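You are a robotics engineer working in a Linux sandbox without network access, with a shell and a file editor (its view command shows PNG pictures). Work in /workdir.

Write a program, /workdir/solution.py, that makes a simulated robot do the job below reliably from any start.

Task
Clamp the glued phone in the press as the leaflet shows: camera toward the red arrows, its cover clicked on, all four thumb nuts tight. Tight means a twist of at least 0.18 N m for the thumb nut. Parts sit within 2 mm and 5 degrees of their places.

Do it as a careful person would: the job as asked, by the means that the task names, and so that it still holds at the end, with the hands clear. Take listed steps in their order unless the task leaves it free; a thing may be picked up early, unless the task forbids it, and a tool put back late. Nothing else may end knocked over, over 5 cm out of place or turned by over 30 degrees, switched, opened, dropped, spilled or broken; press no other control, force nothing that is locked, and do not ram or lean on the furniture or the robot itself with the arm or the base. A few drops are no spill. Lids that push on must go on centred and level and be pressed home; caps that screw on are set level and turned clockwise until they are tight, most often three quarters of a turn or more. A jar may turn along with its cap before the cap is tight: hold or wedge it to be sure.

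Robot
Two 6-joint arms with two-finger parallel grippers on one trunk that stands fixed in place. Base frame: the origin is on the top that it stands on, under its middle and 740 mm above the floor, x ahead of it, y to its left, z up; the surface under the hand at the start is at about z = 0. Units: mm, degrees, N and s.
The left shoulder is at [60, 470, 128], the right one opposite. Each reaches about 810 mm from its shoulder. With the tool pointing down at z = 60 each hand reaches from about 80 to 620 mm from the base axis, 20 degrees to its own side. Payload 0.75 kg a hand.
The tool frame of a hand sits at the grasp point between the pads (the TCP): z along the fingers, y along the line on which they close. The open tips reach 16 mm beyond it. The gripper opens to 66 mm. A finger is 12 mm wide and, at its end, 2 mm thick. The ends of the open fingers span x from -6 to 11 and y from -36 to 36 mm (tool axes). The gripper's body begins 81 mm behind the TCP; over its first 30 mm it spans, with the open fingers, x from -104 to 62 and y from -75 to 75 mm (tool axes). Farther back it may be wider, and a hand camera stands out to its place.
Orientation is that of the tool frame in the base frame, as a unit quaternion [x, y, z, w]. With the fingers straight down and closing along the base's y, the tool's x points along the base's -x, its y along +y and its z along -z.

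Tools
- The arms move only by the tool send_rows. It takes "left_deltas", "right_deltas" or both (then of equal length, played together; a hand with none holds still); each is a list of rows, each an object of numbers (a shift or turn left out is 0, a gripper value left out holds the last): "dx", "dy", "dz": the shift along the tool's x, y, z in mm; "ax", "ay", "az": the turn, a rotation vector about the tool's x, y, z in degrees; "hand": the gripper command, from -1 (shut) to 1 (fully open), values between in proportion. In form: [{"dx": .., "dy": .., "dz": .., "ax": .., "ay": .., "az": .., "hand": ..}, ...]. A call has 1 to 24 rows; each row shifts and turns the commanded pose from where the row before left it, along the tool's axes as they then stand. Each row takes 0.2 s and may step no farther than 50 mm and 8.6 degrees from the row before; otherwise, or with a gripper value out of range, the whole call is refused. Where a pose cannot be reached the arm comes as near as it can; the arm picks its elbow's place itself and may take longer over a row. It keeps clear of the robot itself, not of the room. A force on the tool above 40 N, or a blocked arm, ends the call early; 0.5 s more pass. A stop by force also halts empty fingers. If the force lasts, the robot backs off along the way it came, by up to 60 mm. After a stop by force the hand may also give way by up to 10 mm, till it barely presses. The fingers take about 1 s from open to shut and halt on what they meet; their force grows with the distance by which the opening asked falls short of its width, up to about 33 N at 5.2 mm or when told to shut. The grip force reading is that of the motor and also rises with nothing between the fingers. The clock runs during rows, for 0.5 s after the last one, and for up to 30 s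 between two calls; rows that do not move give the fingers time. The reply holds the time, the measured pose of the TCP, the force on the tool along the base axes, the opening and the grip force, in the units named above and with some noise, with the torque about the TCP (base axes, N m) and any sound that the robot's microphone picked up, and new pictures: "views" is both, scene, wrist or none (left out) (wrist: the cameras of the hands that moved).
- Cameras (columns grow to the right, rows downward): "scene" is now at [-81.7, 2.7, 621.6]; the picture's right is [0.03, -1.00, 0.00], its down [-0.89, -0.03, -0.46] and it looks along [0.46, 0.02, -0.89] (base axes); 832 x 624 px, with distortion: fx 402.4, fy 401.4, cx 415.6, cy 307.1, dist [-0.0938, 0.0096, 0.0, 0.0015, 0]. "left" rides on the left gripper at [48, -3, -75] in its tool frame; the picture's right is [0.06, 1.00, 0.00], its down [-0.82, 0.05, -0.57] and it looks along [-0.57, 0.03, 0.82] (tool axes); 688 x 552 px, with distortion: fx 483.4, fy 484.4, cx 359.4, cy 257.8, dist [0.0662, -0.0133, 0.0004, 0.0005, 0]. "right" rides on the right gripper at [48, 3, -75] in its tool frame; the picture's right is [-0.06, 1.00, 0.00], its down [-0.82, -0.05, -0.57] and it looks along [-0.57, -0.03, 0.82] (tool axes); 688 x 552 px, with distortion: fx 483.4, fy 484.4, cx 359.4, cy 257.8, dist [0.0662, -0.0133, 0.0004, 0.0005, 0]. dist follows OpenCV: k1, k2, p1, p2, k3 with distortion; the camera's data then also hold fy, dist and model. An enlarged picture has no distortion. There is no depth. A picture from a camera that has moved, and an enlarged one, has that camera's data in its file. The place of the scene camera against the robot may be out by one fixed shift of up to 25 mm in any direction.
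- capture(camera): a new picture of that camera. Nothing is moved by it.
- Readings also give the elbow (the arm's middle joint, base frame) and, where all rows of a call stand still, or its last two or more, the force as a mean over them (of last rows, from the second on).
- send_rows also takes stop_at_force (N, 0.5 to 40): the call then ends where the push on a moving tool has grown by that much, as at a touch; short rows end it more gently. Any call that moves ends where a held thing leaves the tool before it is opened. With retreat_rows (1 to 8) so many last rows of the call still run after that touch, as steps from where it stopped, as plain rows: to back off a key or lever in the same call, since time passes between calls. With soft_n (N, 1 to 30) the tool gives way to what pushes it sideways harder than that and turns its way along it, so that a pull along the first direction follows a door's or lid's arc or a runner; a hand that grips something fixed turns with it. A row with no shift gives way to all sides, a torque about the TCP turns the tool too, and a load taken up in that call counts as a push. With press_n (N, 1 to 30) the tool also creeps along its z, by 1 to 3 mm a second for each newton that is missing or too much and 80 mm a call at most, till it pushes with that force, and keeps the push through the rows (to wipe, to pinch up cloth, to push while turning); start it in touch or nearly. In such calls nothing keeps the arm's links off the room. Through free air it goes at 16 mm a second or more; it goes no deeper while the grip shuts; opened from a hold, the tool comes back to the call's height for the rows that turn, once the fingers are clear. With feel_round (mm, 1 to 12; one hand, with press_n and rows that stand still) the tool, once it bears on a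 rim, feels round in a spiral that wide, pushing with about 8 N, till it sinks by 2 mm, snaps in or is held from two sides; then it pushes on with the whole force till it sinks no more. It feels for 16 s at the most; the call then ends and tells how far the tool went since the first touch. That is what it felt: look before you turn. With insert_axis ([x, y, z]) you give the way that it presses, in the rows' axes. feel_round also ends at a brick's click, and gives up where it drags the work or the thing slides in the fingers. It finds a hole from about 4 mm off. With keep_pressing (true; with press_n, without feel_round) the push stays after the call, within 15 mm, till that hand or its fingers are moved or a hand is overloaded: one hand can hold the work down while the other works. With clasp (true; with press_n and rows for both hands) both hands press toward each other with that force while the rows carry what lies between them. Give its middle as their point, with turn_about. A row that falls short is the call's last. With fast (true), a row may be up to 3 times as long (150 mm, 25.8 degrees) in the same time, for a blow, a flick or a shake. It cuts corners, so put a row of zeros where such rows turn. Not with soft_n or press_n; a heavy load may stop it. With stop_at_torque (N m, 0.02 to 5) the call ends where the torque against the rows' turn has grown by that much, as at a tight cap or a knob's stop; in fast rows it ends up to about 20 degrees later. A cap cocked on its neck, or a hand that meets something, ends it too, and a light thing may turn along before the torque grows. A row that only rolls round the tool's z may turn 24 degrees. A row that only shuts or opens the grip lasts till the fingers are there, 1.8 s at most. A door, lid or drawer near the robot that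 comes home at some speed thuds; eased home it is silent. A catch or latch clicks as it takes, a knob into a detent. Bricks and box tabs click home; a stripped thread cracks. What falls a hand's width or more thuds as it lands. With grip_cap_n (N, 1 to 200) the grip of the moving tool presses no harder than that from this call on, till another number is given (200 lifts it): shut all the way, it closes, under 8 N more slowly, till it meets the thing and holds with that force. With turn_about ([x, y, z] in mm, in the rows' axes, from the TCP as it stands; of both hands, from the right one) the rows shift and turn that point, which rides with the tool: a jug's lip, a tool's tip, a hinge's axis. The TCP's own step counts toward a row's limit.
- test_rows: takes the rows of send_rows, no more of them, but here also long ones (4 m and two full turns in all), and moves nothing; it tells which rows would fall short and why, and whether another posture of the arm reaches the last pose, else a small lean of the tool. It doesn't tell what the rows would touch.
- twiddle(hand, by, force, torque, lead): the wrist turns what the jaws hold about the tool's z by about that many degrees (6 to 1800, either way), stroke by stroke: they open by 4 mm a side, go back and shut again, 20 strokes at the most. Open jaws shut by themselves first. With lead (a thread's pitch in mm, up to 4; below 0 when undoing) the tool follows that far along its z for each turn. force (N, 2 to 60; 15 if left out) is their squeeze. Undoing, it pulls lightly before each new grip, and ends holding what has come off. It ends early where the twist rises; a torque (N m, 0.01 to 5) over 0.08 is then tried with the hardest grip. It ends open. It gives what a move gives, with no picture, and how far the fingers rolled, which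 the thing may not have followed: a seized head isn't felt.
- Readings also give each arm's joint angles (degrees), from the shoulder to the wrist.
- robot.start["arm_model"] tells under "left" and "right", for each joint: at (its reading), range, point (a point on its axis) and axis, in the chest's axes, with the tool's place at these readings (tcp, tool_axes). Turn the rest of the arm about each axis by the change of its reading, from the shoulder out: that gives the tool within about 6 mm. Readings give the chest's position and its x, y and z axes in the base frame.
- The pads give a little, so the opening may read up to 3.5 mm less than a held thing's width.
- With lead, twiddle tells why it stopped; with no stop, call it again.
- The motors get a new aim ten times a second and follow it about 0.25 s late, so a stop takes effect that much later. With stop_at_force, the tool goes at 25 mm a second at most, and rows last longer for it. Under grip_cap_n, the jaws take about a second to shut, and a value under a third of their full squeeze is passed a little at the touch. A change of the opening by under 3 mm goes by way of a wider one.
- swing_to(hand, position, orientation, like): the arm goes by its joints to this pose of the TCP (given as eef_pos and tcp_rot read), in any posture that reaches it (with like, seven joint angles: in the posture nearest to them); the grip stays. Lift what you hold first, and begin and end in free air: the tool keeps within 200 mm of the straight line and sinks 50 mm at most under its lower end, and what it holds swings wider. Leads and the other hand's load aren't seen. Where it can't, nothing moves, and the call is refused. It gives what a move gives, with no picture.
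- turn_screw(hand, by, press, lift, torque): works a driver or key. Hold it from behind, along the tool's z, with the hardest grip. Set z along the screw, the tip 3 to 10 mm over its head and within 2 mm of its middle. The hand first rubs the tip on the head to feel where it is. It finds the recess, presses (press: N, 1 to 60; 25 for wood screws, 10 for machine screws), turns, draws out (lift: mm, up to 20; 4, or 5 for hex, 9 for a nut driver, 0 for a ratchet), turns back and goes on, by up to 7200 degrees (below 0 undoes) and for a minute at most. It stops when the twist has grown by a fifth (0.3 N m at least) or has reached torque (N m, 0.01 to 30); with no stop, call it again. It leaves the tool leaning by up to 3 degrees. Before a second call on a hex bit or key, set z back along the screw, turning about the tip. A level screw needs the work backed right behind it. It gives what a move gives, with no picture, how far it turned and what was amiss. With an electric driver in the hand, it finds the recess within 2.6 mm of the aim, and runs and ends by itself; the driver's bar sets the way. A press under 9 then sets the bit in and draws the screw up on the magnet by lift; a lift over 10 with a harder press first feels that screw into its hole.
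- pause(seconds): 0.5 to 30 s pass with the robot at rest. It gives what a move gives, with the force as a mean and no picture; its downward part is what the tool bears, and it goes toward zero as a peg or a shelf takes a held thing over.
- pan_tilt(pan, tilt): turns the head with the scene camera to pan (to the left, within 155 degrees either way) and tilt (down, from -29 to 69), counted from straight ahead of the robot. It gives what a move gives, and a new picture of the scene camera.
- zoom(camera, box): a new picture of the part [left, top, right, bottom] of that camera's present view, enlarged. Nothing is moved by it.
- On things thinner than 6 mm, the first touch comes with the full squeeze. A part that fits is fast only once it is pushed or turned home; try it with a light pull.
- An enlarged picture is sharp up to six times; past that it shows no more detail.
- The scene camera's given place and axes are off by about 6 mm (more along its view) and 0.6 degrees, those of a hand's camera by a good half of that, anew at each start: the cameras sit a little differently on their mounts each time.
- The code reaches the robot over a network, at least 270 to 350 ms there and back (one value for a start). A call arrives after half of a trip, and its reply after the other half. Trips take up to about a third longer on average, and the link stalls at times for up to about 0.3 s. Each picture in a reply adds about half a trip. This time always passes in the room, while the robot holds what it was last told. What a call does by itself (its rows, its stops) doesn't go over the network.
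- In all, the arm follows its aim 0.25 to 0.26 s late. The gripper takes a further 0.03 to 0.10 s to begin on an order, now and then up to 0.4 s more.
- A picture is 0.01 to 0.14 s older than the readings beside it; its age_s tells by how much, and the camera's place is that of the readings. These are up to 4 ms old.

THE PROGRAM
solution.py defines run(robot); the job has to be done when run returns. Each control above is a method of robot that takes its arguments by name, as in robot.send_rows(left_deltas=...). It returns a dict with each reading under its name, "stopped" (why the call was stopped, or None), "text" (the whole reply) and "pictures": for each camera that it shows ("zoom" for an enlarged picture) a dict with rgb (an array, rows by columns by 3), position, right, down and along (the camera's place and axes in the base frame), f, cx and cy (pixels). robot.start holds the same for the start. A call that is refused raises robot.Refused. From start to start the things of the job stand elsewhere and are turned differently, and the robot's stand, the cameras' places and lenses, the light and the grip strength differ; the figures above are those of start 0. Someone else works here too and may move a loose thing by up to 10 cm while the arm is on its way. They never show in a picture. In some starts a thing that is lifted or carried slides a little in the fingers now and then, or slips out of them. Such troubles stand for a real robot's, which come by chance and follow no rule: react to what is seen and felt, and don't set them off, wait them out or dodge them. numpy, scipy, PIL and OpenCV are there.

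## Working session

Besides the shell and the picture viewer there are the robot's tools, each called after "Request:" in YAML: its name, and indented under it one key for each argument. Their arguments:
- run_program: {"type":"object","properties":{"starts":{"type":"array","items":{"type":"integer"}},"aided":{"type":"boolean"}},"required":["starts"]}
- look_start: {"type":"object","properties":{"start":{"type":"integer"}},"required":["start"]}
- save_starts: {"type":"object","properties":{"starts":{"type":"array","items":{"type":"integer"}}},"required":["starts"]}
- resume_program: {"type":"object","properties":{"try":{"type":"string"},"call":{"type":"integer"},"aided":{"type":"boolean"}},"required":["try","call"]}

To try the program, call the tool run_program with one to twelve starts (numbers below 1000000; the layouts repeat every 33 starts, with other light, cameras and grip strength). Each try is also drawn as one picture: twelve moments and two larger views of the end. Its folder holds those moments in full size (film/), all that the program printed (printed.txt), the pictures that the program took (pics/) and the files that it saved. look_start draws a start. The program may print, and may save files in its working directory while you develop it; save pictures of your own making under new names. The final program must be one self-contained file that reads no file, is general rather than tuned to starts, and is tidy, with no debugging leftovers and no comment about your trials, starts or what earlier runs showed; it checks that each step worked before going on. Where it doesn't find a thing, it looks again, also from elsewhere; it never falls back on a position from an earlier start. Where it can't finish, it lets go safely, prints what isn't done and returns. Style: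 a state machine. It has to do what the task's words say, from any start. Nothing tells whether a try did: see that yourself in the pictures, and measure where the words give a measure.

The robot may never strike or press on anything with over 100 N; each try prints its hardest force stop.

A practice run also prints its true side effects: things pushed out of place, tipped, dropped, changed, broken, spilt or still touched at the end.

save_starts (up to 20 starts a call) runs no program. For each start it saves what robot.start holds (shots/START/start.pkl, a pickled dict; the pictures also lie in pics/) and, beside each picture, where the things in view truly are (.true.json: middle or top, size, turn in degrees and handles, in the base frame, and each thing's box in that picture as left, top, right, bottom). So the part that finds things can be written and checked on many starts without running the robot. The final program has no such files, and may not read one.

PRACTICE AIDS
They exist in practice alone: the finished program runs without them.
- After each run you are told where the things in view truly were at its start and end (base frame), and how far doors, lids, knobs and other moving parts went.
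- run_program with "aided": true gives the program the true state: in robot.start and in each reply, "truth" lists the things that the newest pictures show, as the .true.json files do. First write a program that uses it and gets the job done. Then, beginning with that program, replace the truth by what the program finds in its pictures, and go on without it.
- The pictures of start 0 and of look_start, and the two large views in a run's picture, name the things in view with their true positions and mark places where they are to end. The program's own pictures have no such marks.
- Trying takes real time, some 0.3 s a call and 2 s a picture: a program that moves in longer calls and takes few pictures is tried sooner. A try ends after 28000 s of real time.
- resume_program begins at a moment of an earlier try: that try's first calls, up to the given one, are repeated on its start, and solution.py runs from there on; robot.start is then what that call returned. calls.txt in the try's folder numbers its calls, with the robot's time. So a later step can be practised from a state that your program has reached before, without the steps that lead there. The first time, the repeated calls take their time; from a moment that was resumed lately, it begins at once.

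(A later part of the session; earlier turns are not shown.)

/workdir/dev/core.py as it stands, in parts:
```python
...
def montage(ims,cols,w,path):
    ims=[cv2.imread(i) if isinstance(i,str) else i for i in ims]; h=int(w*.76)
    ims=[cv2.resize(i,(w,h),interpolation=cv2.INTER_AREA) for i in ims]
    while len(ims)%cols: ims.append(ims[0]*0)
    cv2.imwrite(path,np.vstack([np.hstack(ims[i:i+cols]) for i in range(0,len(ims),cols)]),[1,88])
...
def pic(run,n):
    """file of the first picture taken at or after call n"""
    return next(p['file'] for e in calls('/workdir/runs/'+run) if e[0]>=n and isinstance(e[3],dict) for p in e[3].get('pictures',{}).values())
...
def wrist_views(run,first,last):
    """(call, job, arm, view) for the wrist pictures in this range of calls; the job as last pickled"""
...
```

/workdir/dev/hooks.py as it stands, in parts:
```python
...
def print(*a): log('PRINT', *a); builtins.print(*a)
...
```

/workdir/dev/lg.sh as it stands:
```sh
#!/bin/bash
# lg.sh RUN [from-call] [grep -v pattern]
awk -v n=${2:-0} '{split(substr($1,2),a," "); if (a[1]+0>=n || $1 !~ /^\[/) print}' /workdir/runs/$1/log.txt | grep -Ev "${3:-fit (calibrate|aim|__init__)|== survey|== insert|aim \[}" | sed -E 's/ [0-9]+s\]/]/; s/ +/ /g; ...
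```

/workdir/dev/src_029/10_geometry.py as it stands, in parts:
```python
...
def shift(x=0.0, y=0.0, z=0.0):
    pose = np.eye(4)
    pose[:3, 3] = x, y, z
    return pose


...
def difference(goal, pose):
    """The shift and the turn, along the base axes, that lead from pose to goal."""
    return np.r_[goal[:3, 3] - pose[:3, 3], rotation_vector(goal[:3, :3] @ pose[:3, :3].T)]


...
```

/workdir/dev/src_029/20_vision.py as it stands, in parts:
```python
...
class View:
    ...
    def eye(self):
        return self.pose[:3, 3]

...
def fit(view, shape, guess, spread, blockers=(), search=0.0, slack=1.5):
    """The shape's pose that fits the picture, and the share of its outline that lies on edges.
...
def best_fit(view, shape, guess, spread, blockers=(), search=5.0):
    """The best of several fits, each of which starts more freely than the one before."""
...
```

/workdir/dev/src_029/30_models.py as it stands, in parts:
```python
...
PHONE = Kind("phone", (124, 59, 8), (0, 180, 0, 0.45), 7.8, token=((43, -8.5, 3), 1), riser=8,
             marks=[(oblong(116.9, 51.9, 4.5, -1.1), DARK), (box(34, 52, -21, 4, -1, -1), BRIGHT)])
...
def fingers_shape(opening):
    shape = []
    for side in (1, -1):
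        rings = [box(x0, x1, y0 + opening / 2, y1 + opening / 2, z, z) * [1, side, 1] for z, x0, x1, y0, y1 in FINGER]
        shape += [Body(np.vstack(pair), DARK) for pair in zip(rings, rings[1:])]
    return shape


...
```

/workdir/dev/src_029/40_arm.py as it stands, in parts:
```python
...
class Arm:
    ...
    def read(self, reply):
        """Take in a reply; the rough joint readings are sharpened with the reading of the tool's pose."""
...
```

```bash
cd /workdir && dev/lg.sh 029_start23 148 | head -50 | cut -c1-200; cat dev/core.py
```

```text
[148] PRINT Setback in insert: the phone does not go into its place.
[148] == recover phone left from [411.63 166.51 17.43] t0 to [312.66 25.64 26.00] lean 12 cost 4.1 seat
[150] fit look_in_hand 0.91 [0.16 -0.02 0.06 0.06 -0.06 -0.03]
[150] look_in_hand True [2.61 0.26 -3.21 1.46 -10.90 -0.25] w 58.8 est [409.29 164.62 32.92] TRUE [402.0, 165.0, 35.0] yaw -90.0 tilt 1
[153] set_opening 66.0 -> 66.2
[157] fit look_at_press 0.78 [-0.15 -0.05 -0.00 -0.00 -0.00 0.02]
[157] fit locate 0.29 [0.41 -0.49 -0.00 -0.00 0.00 0.02]
[157] inspect phone NOT SEATED TRUE [404.0, 167.0, 18.0] yaw -90.0 tilt 0 press [312.51 25.59] -0.57
[159] contrast phone 0.64
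[159] == fetch phone left from [408.53 166.77 17.59] t0 to [312.51 25.59 26.00] lean 0 cost 4.8 seat
[161] fit sight_part 1.00 [-1.71 1.08 -1.16 0.08 0.09 -0.12]
[163] edge [0.73 -0.19 3.07 -0.21] tilt [0.47 0.02] {'down': np.False_}
[163] settle [0.73 -0.19 1.07 -0.21]
[164] edge [1.86 -1.32 1.33 -0.01] tilt [0.37 -0.06] {'learn': False}
[165] edge [0.20 -0.56 2.04 0.02] tilt [0.61 0.37] {'learn': False}
[166] set_opening 0 -> 58.8
[169] fit look_in_hand 0.98 [0.11 0.26 0.04 -0.05 0.03 0.03]
[169] look_in_hand True [-0.03 0.26 -2.20 -0.70 0.45 0.01] w 58.8 est [311.62 26.61 43.32] TRUE [309.0, 26.0, 44.0] yaw -90.0 tilt 1
[169] fit sight_press 0.94 [-0.50 0.19 -0.09 0.04 0.07 -0.26]
[169] sight_seat off [-0.49 0.18 -0.09 0.04 0.07 -0.26] part in seat [-0.40 0.83 17.40 0.45 0.29 0.07]
[170] edge [0.54 -0.53 1.88 -0.08] tilt [-0.55 -0.36] {'down': np.True_}
[171] edge [0.85 -0.84 2.24 -0.08] tilt [-0.59 -0.38] {'down': np.False_}
[172] edge [1.08 -0.88 3.72 -0.07] tilt [-0.42 -0.29] {'down': np.False_}
[173] edge [-0.21 0.18 4.13 -0.04] tilt [-0.10 0.08] {'down': np.False_}
[174] edge [0.64 -1.02 6.26 -0.08] tilt [-0.45 -0.32] {'down': np.False_}
[174] settle [0.64 -1.02 4.76 -0.08]
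[175] edge [0.42 0.29 -2.19 -0.08] tilt [-0.14 -0.16] w0
[176] edge [0.43 0.32 -1.90 -0.08] tilt [-0.09 -0.15] w0
[176] lower True at [-0.90 -0.15 10.82]
[177] fit look_in_hand 0.99 [-0.03 0.02 0.01 0.03 0.02 0.01]
[177] look_in_hand True [-0.06 0.28 -2.19 -0.67 0.47 0.02] w 58.8 est [311.64 25.47 26.81] TRUE [310.0, 25.0, 27.0] yaw -90.0 tilt 0
[177] fit sight_press 0.96 [-0.87 -0.17 -0.15 0.00 0.10 -0.10]
[177] sight_seat off [-0.85 -0.17 -0.15 0.00 0.10 -0.10] part in seat [-0.02 0.05 0.95 0.09 0.14 -0.08]
[177] sits True
[178] set_opening 66.0 -> 66.0
[179] == check phone left from [408.53 166.77 17.59] t0 to [312.51 25.59 26.00] lean 0 cost 4.8 seat
[181] fit look_at_press 0.77 [0.03 -0.01 -0.00 0.00 -0.00 -0.00]
[181] fit locate 1.00 [-0.16 -0.31 -0.00 0.00 0.00 -0.10]
[181] inspect phone [-0.16 -0.31 -0.00 -0.10] TRUE [310.0, 25.0, 26.0] yaw -90.0 tilt 0 press [312.54 25.58] -0.57
[182] fit look_at_press 0.77 [0.00 0.00 -0.00 -0.00 -0.00 0.00]
[184] contrast cover 0.73
[184] == fetch cover left from [268.00 270.31 15.12] t0 to [120.00 40.00 0.50] lean 0 cost 11.1 relay
[186] fit sight_part 1.00 [-2.13 0.98 -0.33 0.08 0.06 -0.18]
[188] edge [1.61 -0.94 1.94 -0.29] tilt [-0.22 -0.47] {'down': np.False_}
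[189] edge [0.96 -0.41 2.33 0.14] tilt [-0.13 -0.35] {'down': np.False_}
[189] settle [0.96 -0.41 0.33 0.14]
[190] edge [0.16 0.55 -0.22 -0.01] tilt [0.04 -0.19] {'learn': False}
[191] set_opening 0 -> 54.3
[192] == set_down cover left from [268.00 270.31 15.12] t0 to [120.00 40.00 0.50] lean 0 cost 11.1 relay
[194] fit look_in_hand 1.00 [0.26 0.29 0.34 0.53 0.06 0.08]
import glob,pickle,json,sys,os,time
_src=sorted(glob.glob('/workdir/dev/src/*.py'))
for _f in _src: exec(compile(open(_f).read(),_f,'exec'))
np.set_printoptions(precision=2,suppress=True,floatmode='fixed',linewidth=200)
class Still:
    class Refused(Exception): pass
    def __init__(s,n): s.start=pickle.load(open(f'/workdir/shots/{n}/start.pkl','rb'))
def truth(n): return json.load(open(f'/workdir/shots/{n}/pics/000_scene.true.json'))['things']
def calls(run):
    """recorded calls of a run: list of (n,name,kw,reply); pictures get 'file'"""
    f=open(f'{run}/calls.pkl','rb'); out=[]
    try:
        while True: out.append(pickle.load(f))
    except Exception: pass
    files=sorted(glob.glob(f'{run}/pics/*.png'),key=lambda p:int(os.path.basename(p).split('_')[0]))
    for n,name,kw,r in out:
        if isinstance(r,dict):
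            for c,p in r.get('pictures',{}).items():
                g=next((x for x in files if x.endswith(f'_{c}.png')),None); p['file']=g
                if g: files.remove(g)
    return out
def load(r):
    return dict(r,pictures={c:dict(p,rgb=cv2.imread(p['file'])[...,::-1]) for c,p in r.get('pictures',{}).items()})
class End(BaseException): pass
class Replay:
    class Refused(Exception): pass
    def __init__(s,run,stop=10**9): s.C=calls(run); s.start=load(s.C[0][3]); s.i=1; s.stop=stop
    def __getattr__(s,name):
        def call(**kw):
            if s.i>=len(s.C) or s.C[s.i][0]>s.stop: raise End()
            n,nm,k,r=s.C[s.i]; s.i+=1; s.n=n
            if nm!=name: print('replay differs at',n,nm,name); raise End()
            if isinstance(r,str): raise s.Refused(r)
            return load(r)
        return call
def montage(ims,cols,w,path):
    ims=[cv2.imread(i) if isinstance(i,str) else i for i in ims]; h=int(w*.76)
    ims=[cv2.resize(i,(w,h),interpolation=cv2.INTER_AREA) for i in ims]
    while len(ims)%cols: ims.append(ims[0]*0)
    cv2.imwrite(path,np.vstack([np.hstack(ims[i:i+cols]) for i in range(0,len(ims),cols)]),[1,88])
def tiles(run):
    c=pickle.load(open(f'{run}/cal.pkl','rb')); C=calls(run); k=max(i for i,e in enumerate(C) if e[1]=='capture' and e[2]['camera']=='scene')
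    return c,View(load(C[k][3])['pictures']['scene'],c['scene']),[View(load(e[3])['pictures']['zoom'],c['scene']) for e in C[k+1:] if e[1]=='zoom' and e[2]['camera']=='scene']
def ortho(views,x0,x1,y0,y1,z,res):
    g=np.dstack([*np.meshgrid(np.arange(x1,x0,-res),np.arange(y1,y0,-res),indexing='ij')]); g=np.dstack([g,np.full(g.shape[:2],z)])
    im=np.zeros(g.shape,np.float32)
    for v in views:
        u=v.pixels(g); m=v.inside(u,2); im[m]=v.sample(u)[m]
    return np.ascontiguousarray(im[...,::-1]).astype(np.uint8)
def M(cal): return np.array([cal.equations(*e)[0] for e in cal.sightings])*cal.SIGHT_SPREAD
def views(run):
    out=[]
    for t,d,a,b in pickle.load(open(f'{run}/views.pkl','rb')):
        v=View.__new__(View); v.__dict__.update(d); v.blurs={}; v.rgb=v.rgb.astype(np.float32); out.append((t,v,a,b))
    return out
def bgr(v,label=''):
    im=np.ascontiguousarray(v.rgb[...,::-1]).astype(np.uint8); cv2.putText(im,label,(4,20),0,.7,(0,255,255),2); return im
_w=open('/workdir/dev/wrap.py').read(); exec(_w[_w.index('def overlay'):_w.index('def _shown')])
KINDS={'green press pad':GREEN_PAD,'glued phone':PHONE,'white phone cover':COVER,'orange press pad':ORANGE_PAD,'press bar':BAR,'stop sleeve':SLEEVE,'buffer ring':RING,'thumb nut':NUT}
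def tpose(t):
    k=KINDS[t['name']]; return k,shift(*t['centre'])@turn(z=0 if k.round else t['yaw']+(0 if k is BAR else 90))
def truetiles(st,run='runs/009_start%d'):
    c,s,T=tiles(run%st); ph=[t for t in truth(st%33) if t['name']=='glued phone'][0]['centre']
    P=shift(310,ph[1]-142,16); W=P@inverse(c['press'])
    for v in [s]+T: v.pose=W@v.pose
    return P,s,T
class TileRig(Rig):
    """scene camera emulated from stored tiles"""
    def __init__(s,st,run='runs/009_start%d'):
        Rig.__init__(s,Still(st%33)); s.P,s.scene,s.T=truetiles(st,run)
    def look(s,points=None):
        if points is None: return s.scene
        l,t,r,b=s.scene.box_round(points); k=832/(r-l); mid=points.mean(0)
        v=View(dict(rgb=np.zeros((624,832,3)),f=s.scene.focal[0]*k,cx=0,cy=0),s.scene.pose); v.centre=np.array([416,312])-v.pixels(mid)
        d=np.dstack([(np.moveaxis(np.indices((624,832)),0,-1)[...,::-1]-v.centre)/v.focal,np.ones((624,832))]); X=carry(v.pose,d*500); best=np.full((624,832),9.)
        for w in [s.scene]+s.T:
            if w is not s.scene and np.abs(w.pixels(mid)-[416,312]).max()>1100: continue
            u=w.pixels(X); m=np.abs((u-[416,312])/[414,310]).max(-1); m=np.where(m<1,m,10) if w is not s.scene else m*0+5
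            k=m<best; v.rgb[k]=w.sample(u)[k]; best[k]=m[k]
        return v
class ShotRig(Rig):
    """scene camera replayed from an x3 run"""
    def __init__(s,st,run='runs/011_start%d'):
        Rig.__init__(s,Still(st%33)); V=views(run%st); s.scene=V[0][1]; s.P=V[0][3]; s.Z=[(a,v) for t,v,a,b in V if t=='z']
        w=colour_cast(s.scene,s.P)
        for t,v,a,b in V: v.rgb/=w
    def look(s,points=None):
        if points is None: return s.scene
        m=points.mean(0); w=np.ptp(s.scene.pixels(points),axis=0).max()
        v=min(s.Z,key=lambda z:np.linalg.norm((z[0]-m)[:2]))[1]; [z[1].blurs.clear() for z in s.Z]; return v
def pic(run,n):
    """file of the first picture taken at or after call n"""
    return next(p['file'] for e in calls('/workdir/runs/'+run) if e[0]>=n and isinstance(e[3],dict) for p in e[3].get('pictures',{}).values())
def state(run,n):
    """the last pickled job at or before call n"""
    ks=sorted(int(os.path.basename(f)[:-4]) for f in glob.glob(f'/workdir/runs/{run}/states/*.pkl')); k=max(x for x in ks if x<=n)
    class U(pickle.Unpickler):
        def persistent_load(s,k): return None if k=='robot' else globals()[k]
    return U(open(f'/workdir/runs/{run}/states/{k}.pkl','rb')).load()[0]
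def wrist_views(run,first,last):
    """(call, job, arm, view) for the wrist pictures in this range of calls; the job as last pickled"""
    for n,name,kw,r in calls('/workdir/runs/'+run):
        if n<first-6 or n>last or not isinstance(r,dict): continue
        if 'left_eef_pos' in r and name not in('capture','zoom'): rd=r
        if n>=first and name=='capture' and kw['camera']!='scene':
            job=state(run,n); arm=job.rig.arms[kw['camera']=='right']; arm.read(rd); p=load(r)['pictures'][arm.side]
            yield n,job,arm,View(p,arm.tool@arm.mount)
```

```bash
cd /workdir && cat > tmp/t50.py <<'E'
exec(open('dev/core.py').read())
d='runs/029_start23/dbg/'
montage([d+'0078_13_sight_part.jpg',d+'0084_14_look_in_hand.jpg',d+'0091_18_look_in_hand.jpg',d+'0169_42_look_in_hand.jpg'],2,760,'tmp/m.jpg')
E
python3 tmp/t50.py
```

```text
(no output)
```

View /workdir/tmp/m.jpg

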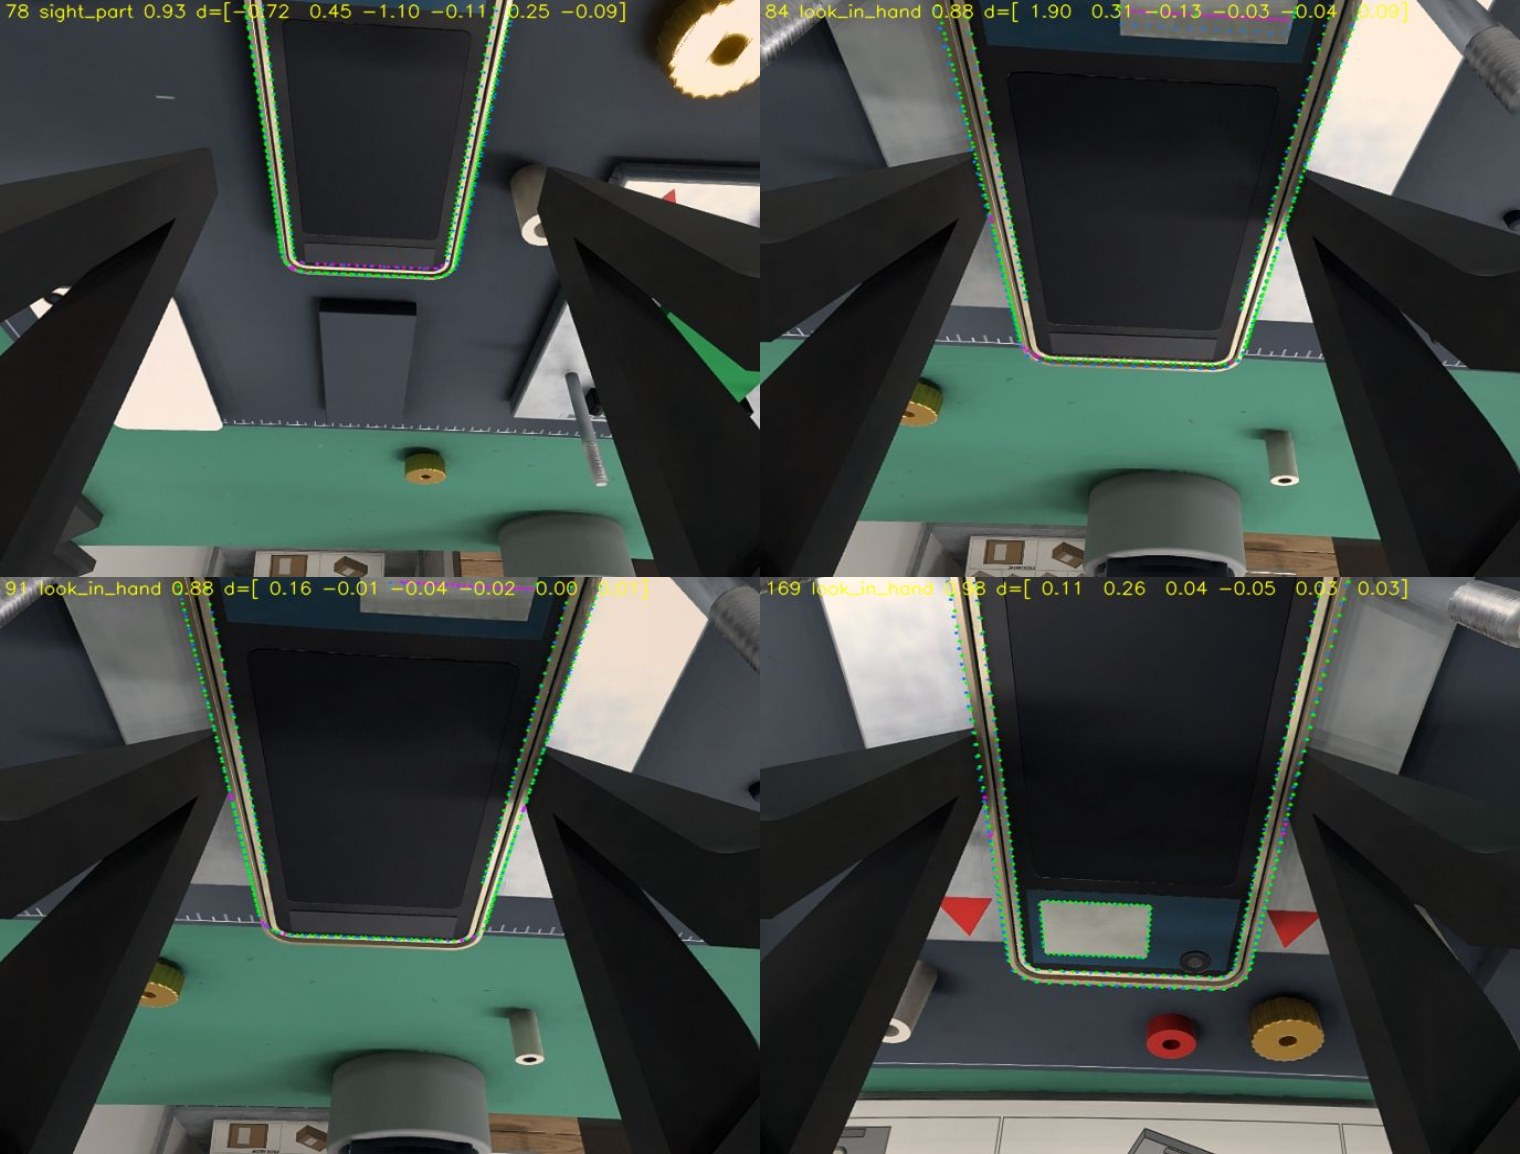

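```bash
cd /workdir && grep -h "== fetch \(phone\|cover\|green\|orange\)" runs/02[2-9]_*/log.txt | grep seat | awk '{for(i=1;i<=NF;i++) if($i=="lean") print $5, $(i+1)}' | sort | uniq -c; cat > tmp/t51.py <<'E'
exec(open('dev/core.py').read())
for n,job,arm,view in wrist_views('029_start23',84,104):
    held=job.held; kind=PHONE
    view.pose=arm.mount
    fingers=[(fingers_shape(arm.opening),np.eye(4))]
    for dx in (-3,-1.5,0,1.5,3):
        h,s=fit(view,kind.shape,held@shift(dx),[3,0.7,2,1,2,1.5],fingers,slack=0.6)
        h2,s2=best_fit(view,kind.shape,held@shift(dx),[3,0.7,2,1,2,1.5],fingers)
        print(n,dx,round(s,2),difference(h,held),round(s2,2),difference(h2,held))
E
python3 tmp/t51.py; cat dev/src/40_arm.py
```

```text
     38 cover 0
      4 cover 12
     40 green 0
      1 green 12
     30 orange 0
      3 orange 12
     41 phone 0
      3 phone 12
84 -3 0.95 [-1.52  0.29  0.74 -0.13  0.37  0.14] 0.95 [-1.52  0.31  0.75 -0.02  0.40  0.11]
84 -1.5 0.95 [-1.52  0.30  0.75 -0.02  0.40  0.11] 0.95 [-1.52  0.31  0.75 -0.02  0.40  0.11]
84 0 0.88 [-0.80  0.31  0.50 -0.07  0.10  0.11] 0.88 [ 1.90  0.31 -0.13 -0.03 -0.04  0.09]
84 1.5 0.88 [ 1.85  0.30 -0.12 -0.03 -0.02  0.09] 0.88 [ 1.90  0.31 -0.13 -0.03 -0.04  0.09]
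84 3 0.91 [ 2.75  0.29 -0.28 -0.11  0.18  0.13] 0.91 [ 2.76  0.29 -0.28 -0.10  0.18  0.13]
89 -3 0.98 [-1.68  0.33  0.49 -0.03 -0.47  0.09] 0.98 [-1.68  0.33  0.49 -0.02 -0.47  0.09]
89 -1.5 0.95 [-1.65  0.40  0.51  0.71 -0.22 -0.09] 0.95 [-1.53  0.32  0.56  0.03  0.06  0.09]
89 0 0.87 [ 1.75  0.31 -0.24 -0.08 -0.32  0.11] 0.87 [ 1.76  0.31 -0.24 -0.07 -0.32  0.11]
89 1.5 0.87 [ 1.76  0.31 -0.24 -0.08 -0.32  0.11] 0.87 [ 1.76  0.31 -0.24 -0.07 -0.32  0.11]
89 3 0.89 [ 2.81  0.31 -0.46 -0.01 -0.19  0.10] 0.88 [ 2.79  0.31 -0.45  0.01 -0.18  0.10]
91 -3 0.94 [-1.53  0.30  0.58 -0.01  0.12  0.12] 0.95 [-1.53  0.30  0.58  0.02  0.13  0.11]
91 -1.5 0.95 [-1.53  0.30  0.58  0.02  0.13  0.12] 0.95 [-1.53  0.30  0.58  0.02  0.13  0.12]
91 0 0.89 [ 1.42  0.29 -0.14 -0.07 -0.10  0.12] 0.89 [ 1.35  0.29 -0.12 -0.07 -0.07  0.12]
91 1.5 0.89 [ 1.36  0.29 -0.12 -0.08 -0.07  0.12] 0.89 [ 1.35  0.29 -0.12 -0.07 -0.07  0.12]
91 3 0.87 [ 2.88  0.29 -0.47 -0.03 -0.15  0.12] 0.86 [ 2.56  0.29 -0.37 -0.08 -0.01  0.14]
101 -3 0.87 [-0.76  0.32  0.00  0.28 -1.36  0.08] 0.87 [-0.75  0.32  0.00  0.29 -1.37  0.08]
101 -1.5 0.78 [-1.40  0.11  0.80  0.55 -0.00  0.48] 0.78 [-1.41  0.10  0.83  0.60 -0.02  0.48]
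101 0 0.91 [ 2.84  0.29 -0.71  0.11 -1.32  0.13] 0.91 [ 2.84  0.29 -0.71  0.05 -1.33  0.14]
101 1.5 0.9 [ 2.81  0.28 -0.70  0.05 -1.32  0.14] 0.91 [ 2.84  0.29 -0.71  0.05 -1.33  0.14]
101 3 0.9 [ 2.74  0.31 -0.68  0.30 -1.27  0.09] 0.89 [ 2.66  0.31 -0.66  0.27 -1.24  0.09]
103 -3 0.91 [-0.71  0.31 -0.01  0.32 -1.38  0.08] 0.91 [-0.71  0.31 -0.01  0.33 -1.38  0.08]
103 -1.5 0.79 [-1.39  0.10  0.79  0.57 -0.00  0.48] 0.74 [-1.48  0.53  0.80 -0.03  0.10 -0.41]
103 0 0.71 [ 0.41  0.12  0.27  0.32 -0.15  0.49] 0.81 [-2.30  1.54  4.00  0.21 -1.09  0.08]
103 1.5 0.9 [ 2.85  0.28 -0.71  0.11 -1.32  0.13] 0.72 [ 0.79  0.32 -0.07  0.09 -0.28 -0.03]
103 3 0.95 [ 2.86  0.28 -0.71  0.20 -1.31  0.12] 0.9 [ 2.87  0.28 -0.72  0.11 -1.33  0.13]
# ---------------------------------------------------------------------------
# The arms
# ---------------------------------------------------------------------------

JOINTS = [0, 1, 3, 4, 5, 6]
FULL_OPENING = 66.0
LOWEST_ANGLES = np.array([-165, -60, 38, -80, 20, -168])
HIGHEST_ANGLES = np.array([165, 66, 170, 80, 121, 168])
ELBOW_LIMIT = 485.0
POST_CLEARANCE = 100.0
WRIST = np.array([0.0, 0.0, -200.0])
FULL_REACH = 606.0
BEARING = np.array([False, True, True, False, False, False])
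LEARNING = np.array([0.4, 0.4, 0.15, 0.15, 0.15, 0.15])


class Setback(Exception):
    """A step did not go as planned."""


class Chain:
    """The kinematics of one arm."""

    def __init__(self, model, chest):
        self.home = np.array(model["at"], float)[JOINTS]
        self.points = np.array(model["point"], float)[JOINTS] + chest
        axes = np.array(model["axis"], float)[JOINTS]
        self.axes = axes / np.linalg.norm(axes, axis=1, keepdims=True)
        self.tool = framed(model["tool_axes"], np.array(model["tcp"]) + chest)
        self.ends = (np.array(model["range"], float)[JOINTS] + [1, -1]).T

    def links(self, angles):
        """The tool's pose, and a point and the direction of each joint's axis."""
        pose, points, axes = np.eye(4), [], []
        for point, axis, angle in zip(self.points, self.axes, angles - self.home):
            points.append(carry(pose, point))
            axes.append(pose[:3, :3] @ axis)
            joint = turn(*(axis * angle))
            joint[:3, 3] = point - joint[:3, :3] @ point
            pose = pose @ joint
        return pose @ self.tool, np.array(points), np.array(axes)

    def forward(self, angles):
        return self.links(angles)[0]

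    def rates(self, angles, point=(0, 0, 0)):
        """The tool's pose, and how a point of the tool shifts and turns with each joint."""
        pose, points, axes = self.links(angles)
        return pose, np.vstack([np.cross(axes, carry(pose, point) - points).T * np.pi / 180, axes.T])

    def solve(self, goal, angles):
        for _ in range(30):
            pose, rates = self.rates(angles)
            step = np.linalg.solve(rates, difference(goal, pose))
            size = np.abs(step).max()
            angles = angles + step * min(1, 20 / max(size, 1e-9))
            if size < 0.01:
                return angles
        return None


class Arm:
    """One arm with its hand and camera.

    The joints' readings are out by fixed `offsets`, and each joint stops short of its command
    by a lag that depends on the way it came. Poses given to an arm are true ones.
    """

    def __init__(self, rig, side):
        start = rig.robot.start
        self.rig, self.side = rig, side
        self.sign = 1 if side == "left" else -1
        self.chain = Chain(start["arm_model"][side], np.array(start["chest position"], float).round())
        self.shoulder = self.chain.points[1]
        self.offsets, self.footing = np.zeros(6), np.eye(4)
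        self.lag_up = np.array([-0.16, 0.1, -0.1, -0.12, -0.28, -0.2])
        self.lag_down = np.array([0.19, 1.9, 0.8, 0.15, 0.25, 0.15])
        self.failed_moves = 0
        self.read(start)
        self.lose_track()
        self.mount = self.given_mount = inverse(self.reading) @ View.given_pose(start["pictures"][side])
        self.white = np.ones(3)

    def read(self, reply):
        """Take in a reply; the rough joint readings are sharpened with the reading of the tool's pose."""
        self.reading = shift(*reply[self.side + "_eef_pos"])
        self.reading[:3, :3] = Rotation.from_quat(reply[self.side + "_tcp_rot"]).as_matrix()
        self.opening = reply[self.side + "_gripper_width"]
        angles = np.array(reply[self.side + "_joint angles"], float)[JOINTS]
        pose, rates = self.chain.rates(angles)
        weights = np.array([10, 10, 10, 20, 20, 20.0])
        matrix = np.vstack([rates * weights[:, None], np.eye(6) * 28])
        misses = np.r_[difference(self.reading, pose) * weights, np.zeros(6)]
        self.angles = angles + np.linalg.lstsq(matrix, misses, rcond=None)[0]

    def lose_track(self):
        """After a stop the command is not known; it is then near where the arm stands."""
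        self.command, self.aims, self.adrift = self.reading, self.angles, True

    def tool_at(self, angles):
        return self.footing @ self.chain.forward(angles + self.offsets)

    @property
    def tool(self):
        return self.tool_at(self.angles)

    @property
    def fingers(self):
        return fingers_shape(self.opening), self.tool

    def angles_for(self, goal, near=None):
        """The readings at which the tool is truly at the goal; None if there are none."""
        if near is None:
            wrist = carry(goal, WRIST) - self.shoulder
            if np.linalg.norm(wrist) > FULL_REACH - 3:
                return None
            bearing = np.degrees(np.arctan2(wrist[1], wrist[0]))
            half = np.degrees(np.arccos(np.linalg.norm(wrist) / FULL_REACH))
            rise = np.degrees(np.arctan2(wrist[2], np.hypot(*wrist[:2])))
            near = np.array([-self.sign * bearing, 79 - rise - half, 11 + 2 * half, 0, 90 + rise - half, 0])
            near[5] = -self.sign * heading(inverse(self.chain.forward(near)) @ goal)
        angles = self.chain.solve(inverse(self.footing) @ goal, near + self.offsets)
        return None if angles is None else wrapped(angles - self.offsets)

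    def workable(self, angles):
        """Whether this posture keeps clear of the joints' ends, a stretched arm, the side wall and the robot's post."""
        if angles is None or not ((angles > LOWEST_ANGLES) & (angles < HIGHEST_ANGLES)).all():
            return False
        elbow, wrist = self.chain.links(angles)[1][2:4, :2]
        return (angles[2] + self.offsets[2] > LOWEST_ANGLES[2] and self.sign * elbow[1] < ELBOW_LIMIT
                and np.linalg.norm(np.linspace(elbow, wrist, 12), axis=1).min() > POST_CLEARANCE)

    def within_reach(self, goal):
        """The goal, drawn toward the shoulder if it is too far from it."""
        wrist = carry(goal, WRIST) - self.shoulder
        farthest = np.sqrt(max(0.0, (FULL_REACH - 8) ** 2 - wrist[2] ** 2))
        return shift(*wrist[:2] * min(0.0, farthest / np.hypot(*wrist[:2]) - 1)) @ goal

    def way(self, goals, pace):
        """Joint readings along straight lines through the goals."""
        steps = [self.angles]
        for goal in map(self.within_reach, goals):
            first, last = steps[-1], self.angles_for(goal)
            if last is None:
                raise Setback("a pose is out of reach")
            origin = self.tool_at(first)[:3, 3]
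            line = goal[:3, 3] - origin
            spin = np.linalg.norm(difference(goal, self.tool_at(first))[3:])
            count = int(max(np.linalg.norm(line) / pace, spin / 6.2, np.abs(last - first).max() / 8)) + 1
            for share in np.interp(np.arange(1, count + 2) / (count + 1), [0, 0.1, 0.75, 1], [0, 0.07, 0.88, 1]):
                between = first + (last - first) * share
                pose = self.tool_at(between)
                pose[:3, 3] = origin + line * share
                angles = self.angles_for(pose, between)
                steps.append(between if angles is None or np.abs(angles - between).max() > 45 else angles)
        return steps[1:]

    def rows_to(self, command):
        step = inverse(self.command) @ command
        spin = rotation_vector(step)
        count = int(max(np.linalg.norm(step[:3, 3]) / 48, np.linalg.norm(spin) / 8.4)) + 1
        self.command = command
        return [dict(zip(("dx", "dy", "dz", "ax", "ay", "az"),
                         map(float, (*(step[:3, 3] @ turn(*(spin * i / count))[:3, :3] / count), *(spin / count)))))
                for i in range(count)]

    def send(self, rows, **options):
        for first in range(0, len(rows), 24):
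            reply = self.rig.call("send_rows", **{self.side + "_deltas": rows[first:first + 24]}, **options)
            stop = reply["stopped"] or ("out of reach" in reply["text"] and "a row was out of reach")
            if stop:
                self.lose_track()
                if "stop_at_torque" in options and "torque" in stop:
                    break
                raise Setback(f"the {self.side} arm stopped: {stop}")
        return reply

    def lag_scale(self, angles):
        """The shoulder's friction grows with the arm's reach."""
        reach = np.linalg.norm((self.chain.forward(angles)[:3, 3] - self.shoulder)[:2])
        return np.array([1, (reach + 110) / 420, 1, 1, 1, 1])

    def drive(self, steps, opening=None, learn=True, **options):
        """Take the joints through these readings, with commands that make up for their lags.

        A joint that is to stand still is commanded to the middle of its dead band,
        but those that bear the arm's weight keep their commands.
        """
        rows, expected = [], self.angles
        for angles in np.clip(steps, *self.chain.ends):
            sense = np.sign(angles - expected) * (np.abs(angles - expected) > 0.02)
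            expected, scale = np.where(sense, angles, expected), self.lag_scale(angles)
            up, down = self.lag_up, self.lag_down * scale
            aims = expected - (up + down + sense * (up - down)) / 2
            self.aims = np.where(BEARING & (sense == 0), self.aims, aims)
            rows += self.rows_to(self.chain.forward(self.aims))
        if opening is not None:
            rows[0]["hand"] = self.hand_value(opening)
        self.failed_moves += 1
        reply = self.send(rows + [{"dx": 0.0}], **options)
        self.failed_moves = 0
        if learn and not self.adrift:
            miss = LEARNING * np.clip(self.angles - expected, -0.8, 0.8)
            self.lag_up = self.lag_up + miss * (sense > 0)
            self.lag_down = np.maximum(self.lag_down + miss * (sense < 0) / scale, self.lag_up + 0.1)
        return reply

    def go(self, *goals, pace=40, **options):
        self.drive(self.way(goals, pace), **options)

    def miss(self, goal, point):
        """How far a point of the tool, and the tool's heading, are from the goal's."""
        return np.r_[carry(goal, point) - carry(self.tool, point), difference(goal, self.tool)[5]]

    def edge(self, goal, point, down=True, wiggle=0.0, **options):
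        """Edge a point of the tool to the goal's: sideways with the wrist alone, then down if told to.

        With a wiggle, the point also goes round in a circle of that radius.
        """
        miss = self.miss(goal, point)
        rates = self.chain.rates(self.angles + self.offsets, point)[1]

        def sideways(x, y, spin=0.0):
            return np.r_[0, 0, 0, np.linalg.solve(rates[[0, 1, 5], 3:], [x, y, spin])]

        first = self.angles + sideways(*miss[[0, 1, 3]])
        last = first
        if down and miss[2] < 0:
            last = self.angles_for(shift(z=miss[2]) @ self.tool_at(first), first)
            if last is None:
                raise Setback("a pose is out of reach")
            last[0] = first[0]
        count = int(-miss[2] / 4) + 2 if last is not first else 1
        steps = [first + (last - first) * (1 - (1 - share) ** 1.5) for share in np.arange(1, count + 1) / count]
        if wiggle:
            steps += [last + sideways(x, y) for x, y, _ in np.tile(circle(wiggle, 0, count=6), (2, 1))] + [last]
        return self.drive(steps, **options)

    def settle(self, goal, point, within, spin, band, tries):
        """Bring a point of the tool straight over or under the goal's, within a band of heights.

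        Where the wrist sticks, it is asked for more each time.
        """
        more = before = np.zeros(2)
        for _ in range(tries):
            miss = self.miss(goal, point)
            aside = np.hypot(*miss[:2])
            if aside < within and abs(miss[3]) < spin and abs(miss[2]) < band:
                return
            stuck = miss[:2] @ before > 0.6 * before @ before
            more, before = (more + 0.4 * miss[:2]) * stuck, miss[:2]
            if aside > 3 or miss[2] > band:
                self.go(shift(z=band / 2) @ goal, pace=10)
            else:
                self.edge(shift(*more, band / 2) @ goal, point, down=miss[2] < -band)

    @property
    def rolled(self):
        """How far clockwise the hand is told to stand."""
        return -self.sign * self.aims[5]

    def roll_to(self, angle, opening=None, pace=23.9, **options):
        """Set the fingers, if told to, and turn the hand about its axis; returns the twist against it at the end."""
        by = float(angle - self.rolled)
        count = int(abs(by) / pace) + 1
        self.aims, self.command = np.r_[self.aims[:5], -self.sign * angle], self.command @ turn(z=by)
        rows = [] if opening is None else [{"hand": self.hand_value(opening)}]
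        return self.send(rows + [{"az": by / count}] * count + [{"az": 0.0}], **options)[self.side + "_moment"][2]

    def take_bearings(self):
        """Give an absolute command for where the arm stands, from which the rows count anew."""
        self.aims = self.angles - (self.lag_up + self.lag_down * self.lag_scale(self.angles)) / 2
        self.command, self.adrift = self.chain.forward(self.aims), False
        reply = self.rig.call("swing_to", hand=self.side, position=self.command[:3, 3].tolist(),
                              orientation=Rotation.from_matrix(self.command[:3, :3]).as_quat().tolist(),
                              like=np.insert(self.aims, 2, 0).tolist())
        if reply["stopped"]:
            self.lose_track()

    @staticmethod
    def hand_value(opening):
        return float(np.clip(2 * opening / FULL_OPENING - 1, -1, 1))

    def set_opening(self, opening, **options):
        self.send([{"hand": self.hand_value(opening)}], **options)

    def look(self, points=None):
        """A picture of the hand's camera; enlarged on these points, if there are any."""
        if points is None:
            picture = self.rig.robot.capture(camera=self.side)["pictures"][self.side]
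        else:
            frame = View(self.rig.robot.start["pictures"][self.side], self.tool @ self.mount).box_round(points)
            picture = self.rig.robot.zoom(camera=self.side, box=frame)["pictures"]["zoom"]
        return View(picture, self.tool @ self.mount, self.white)

    def looking_at(self, point, yaw, outward, sideways, height):
        """A workable pose from which the hand's camera, so high up, sees the point; None if there is none."""
        toward = point - self.shoulder
        for more in (0, 6, 12, 18):
            attitude = turn(z=np.degrees(np.arctan2(toward[1], toward[0]))) @ turn(x=sideways, y=-outward - more)
            attitude = attitude @ turn(z=yaw) @ DOWN
            eye, sight = carry(attitude, self.mount[:3, 3]), carry(attitude, [-0.42, 0, 0.91])
            pose = shift(*(point - sight * (point[2] - height - eye[2]) / sight[2] - eye)) @ attitude
            if self.workable(self.angles_for(pose)):
                return pose
        return None


class Rig:
    """The robot: two arms and the scene camera."""

    def __init__(self, robot):
        self.robot = robot
        self.arms = [Arm(self, side) for side in ("left", "right")]
        self.scene, self.white = None, np.ones(3)
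        self.sounds = []

    def call(self, name, **arguments):
        try:
            reply = getattr(self.robot, name)(**arguments)
        except self.robot.Refused as refusal:
            raise Setback(f"{name} was refused: {refusal}") from refusal
        for arm in self.arms:
            arm.read(reply)
        self.sounds.append(str(reply.get("heard", "")))
        return reply

    def aim_head(self, pan, tilt_down):
        picture = self.call("pan_tilt", pan=pan, tilt=tilt_down)["pictures"]["scene"]
        self.scene = View(picture, View.given_pose(picture))

    def look(self, points=None):
        """A picture of the scene camera; enlarged on these points, if there are any."""
        if points is None:
            picture = self.robot.capture(camera="scene")["pictures"]["scene"]
        else:
            picture = self.robot.zoom(camera="scene", box=self.scene.box_round(points))["pictures"]["zoom"]
        return View(picture, self.scene.pose, self.white)

    def nearest_arm(self, point):
        return min(self.arms, key=lambda arm: np.linalg.norm(arm.shoulder - point))

    def viewpoints(self, point):
        """Arms, each with a pose in the clear from which its camera sees this point."""
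        arms = sorted(self.arms, key=lambda arm: np.linalg.norm(arm.shoulder - point))
        for arm, yaw in product(arms, (0, 60, -60, 120, -120)):
            pose = arm.looking_at(point, yaw, 0, 0, 200)
            if pose is not None and pose[0, 3] > 30 and np.hypot(*pose[:2, 3]) > 150 and abs(pose[1, 3]) < 400:
                yield arm, pose
```

```bash
cd /workdir && cat dev/x9.py; dev/lg.sh 029_start13 71 | head -30 | cut -c1-180; ls runs/029_start13/film | head -20; ls runs/029_start13/pics | sed -n 1,50p | tr '\n' ' '
```

```text
# ---- experiment: turn the cover (or the phone) face down on purpose; stop after the click
class X: flip = None
_run0 = run
def run(robot):
    k = int(abs(robot.start['left_eef_pos'][0]) * 10) % 6
    X.flip = [COVER, COVER, COVER, PHONE, None, None][k]
    log('EXPERIMENT', X.flip and X.flip.name)
    _run0(robot)
_fd = face_down
def face_down(view, kind, pose, blockers):
    if kind.token: log('   contrast', kind.name, round(float(token_contrast(view, kind, pose)), 2))
    return kind is X.flip or _fd(view, kind, pose, blockers)
_sd = Job.set_down
def set_down(s):
    r = _sd(s)
    if tilt(s.move.target) > 60: X.flip = None
    return r
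Job.set_down = set_down
_cl = Job.click
def click(s):
    _cl(s); s.park(); s.bench.look_at_press([]); log('CLICKED'); builtins.print('clicked')
Job.click = click
Job.left_to_do = (lambda f: lambda s: f(s)[:3] + ['-'] * (len(f(s)) - 3))(Job.left_to_do)
[71] contrast phone 0.63
[71] == fetch phone left from [409.81 219.36 17.37] t0 to [154.07 185.44 61.13] lean 24 cost 13.4 relay
[74] fit sight_part 0.97 [0.98 -0.09 0.71 -0.37 0.09 -0.00]
[76] edge [-0.20 0.81 1.60 0.21] tilt [-0.27 -0.24] {'down': np.False_}
[76] settle [-0.20 0.81 -0.40 0.21]
[78] edge [-0.28 -0.92 -0.73 -0.27] tilt [-0.25 0.32] {'learn': False}
[79] set_opening 0 -> 58.4
[80] == set_down phone left from [409.81 219.36 17.37] t0 to [154.07 185.44 61.13] lean 24 cost 13.4 relay
[84] fit look_in_hand 0.92 [0.22 -0.04 -0.23 0.42 0.14 0.06]
[84] look_in_hand True [-0.04 -0.04 0.26 0.12 -0.27 0.34] w 58.4 est [154.12 184.86 80.10] TRUE [152.0, 183.0, 82.0] yaw 120.0 tilt 103
[87] set_opening 66.0 -> 66.0
[91] fit look_at_press 0.91 [-0.00 -0.00 0.00 0.00 -0.00 0.00]
[101] == search 
[180] contrast phone 0.0
[250] PRINT Setback in search: no phone that can be taken is to be seen.
[250] == recover 
[252] fit look_at_press 0.92 [0.00 0.00 0.00 0.00 -0.00 0.00]
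[262] == search 
[303] contrast phone 0.0
[342] contrast phone 0.01
[412] PRINT Setback in search: no phone that can be taken is to be seen.
[412] == recover 
[414] fit look_at_press 0.92 [0.00 -0.00 0.00 0.00 -0.00 -0.00]
[415] == search 
[471] contrast phone 0.2
[471] == fetch phone left from [309.10 88.13 40.54] t2 to [312.67 77.09 26.00] lean 0 cost 1.3 seat
[474] fit sight_part 0.37 [3.41 -6.64 -4.71 -1.77 -0.03 -0.44]
[474] PRINT Setback in fetch: the phone does not lie as it was seen.
[474] == recover phone left from [309.10 88.13 40.54] t2 to [312.67 77.09 26.00] lean 0 cost 1.3 seat
[475] set_opening 66.0 -> 66.0
00_0s.png
01_92s.png
02_178s.png
03_425s.png
04_688s.png
05_987s.png
06_1286s.png
07_1685s.png
08_2020s.png
09_2375s.png
10_2523s.png
11_2896s.png
000_left.json 000_left.png 000_right.json 000_right.png 000_scene.json 000_scene.png 008_scene.json 008_scene.png 009_zoom.json 009_zoom.png 011_left.json 011_left.png 014_left.json 014_left.png 017_left.json 017_left.png 019_left.json 019_left.png 022_left.json 022_left.png 024_left.json 024_left.png 027_left.json 027_left.png 029_left.json 029_left.png 032_left.json 032_left.png 036_right.json 036_right.png 038_right.json 038_right.png 041_right.json 041_right.png 043_right.json 043_right.png 046_right.json 046_right.png 048_right.json 048_right.png 051_right.json 051_right.png 053_right.json 053_right.png 056_right.json 056_right.png 059_scene.json 059_scene.png 060_scene.json 060_scene.png 
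```

```bash
cd /workdir && cat > tmp/t52.py <<'E'
exec(open('dev/core.py').read())
fs=[pic('029_start13',n) for n in (92,93,94,95)]
print(fs)
montage(fs,2,760,'tmp/m.jpg')
E
python3 tmp/t52.py
```

```text
['/workdir/runs/029_start13/pics/113_scene.png', '/workdir/runs/029_start13/pics/114_zoom.png', '/workdir/runs/029_start13/pics/115_zoom.png', '/workdir/runs/029_start13/pics/116_zoom.png']
```

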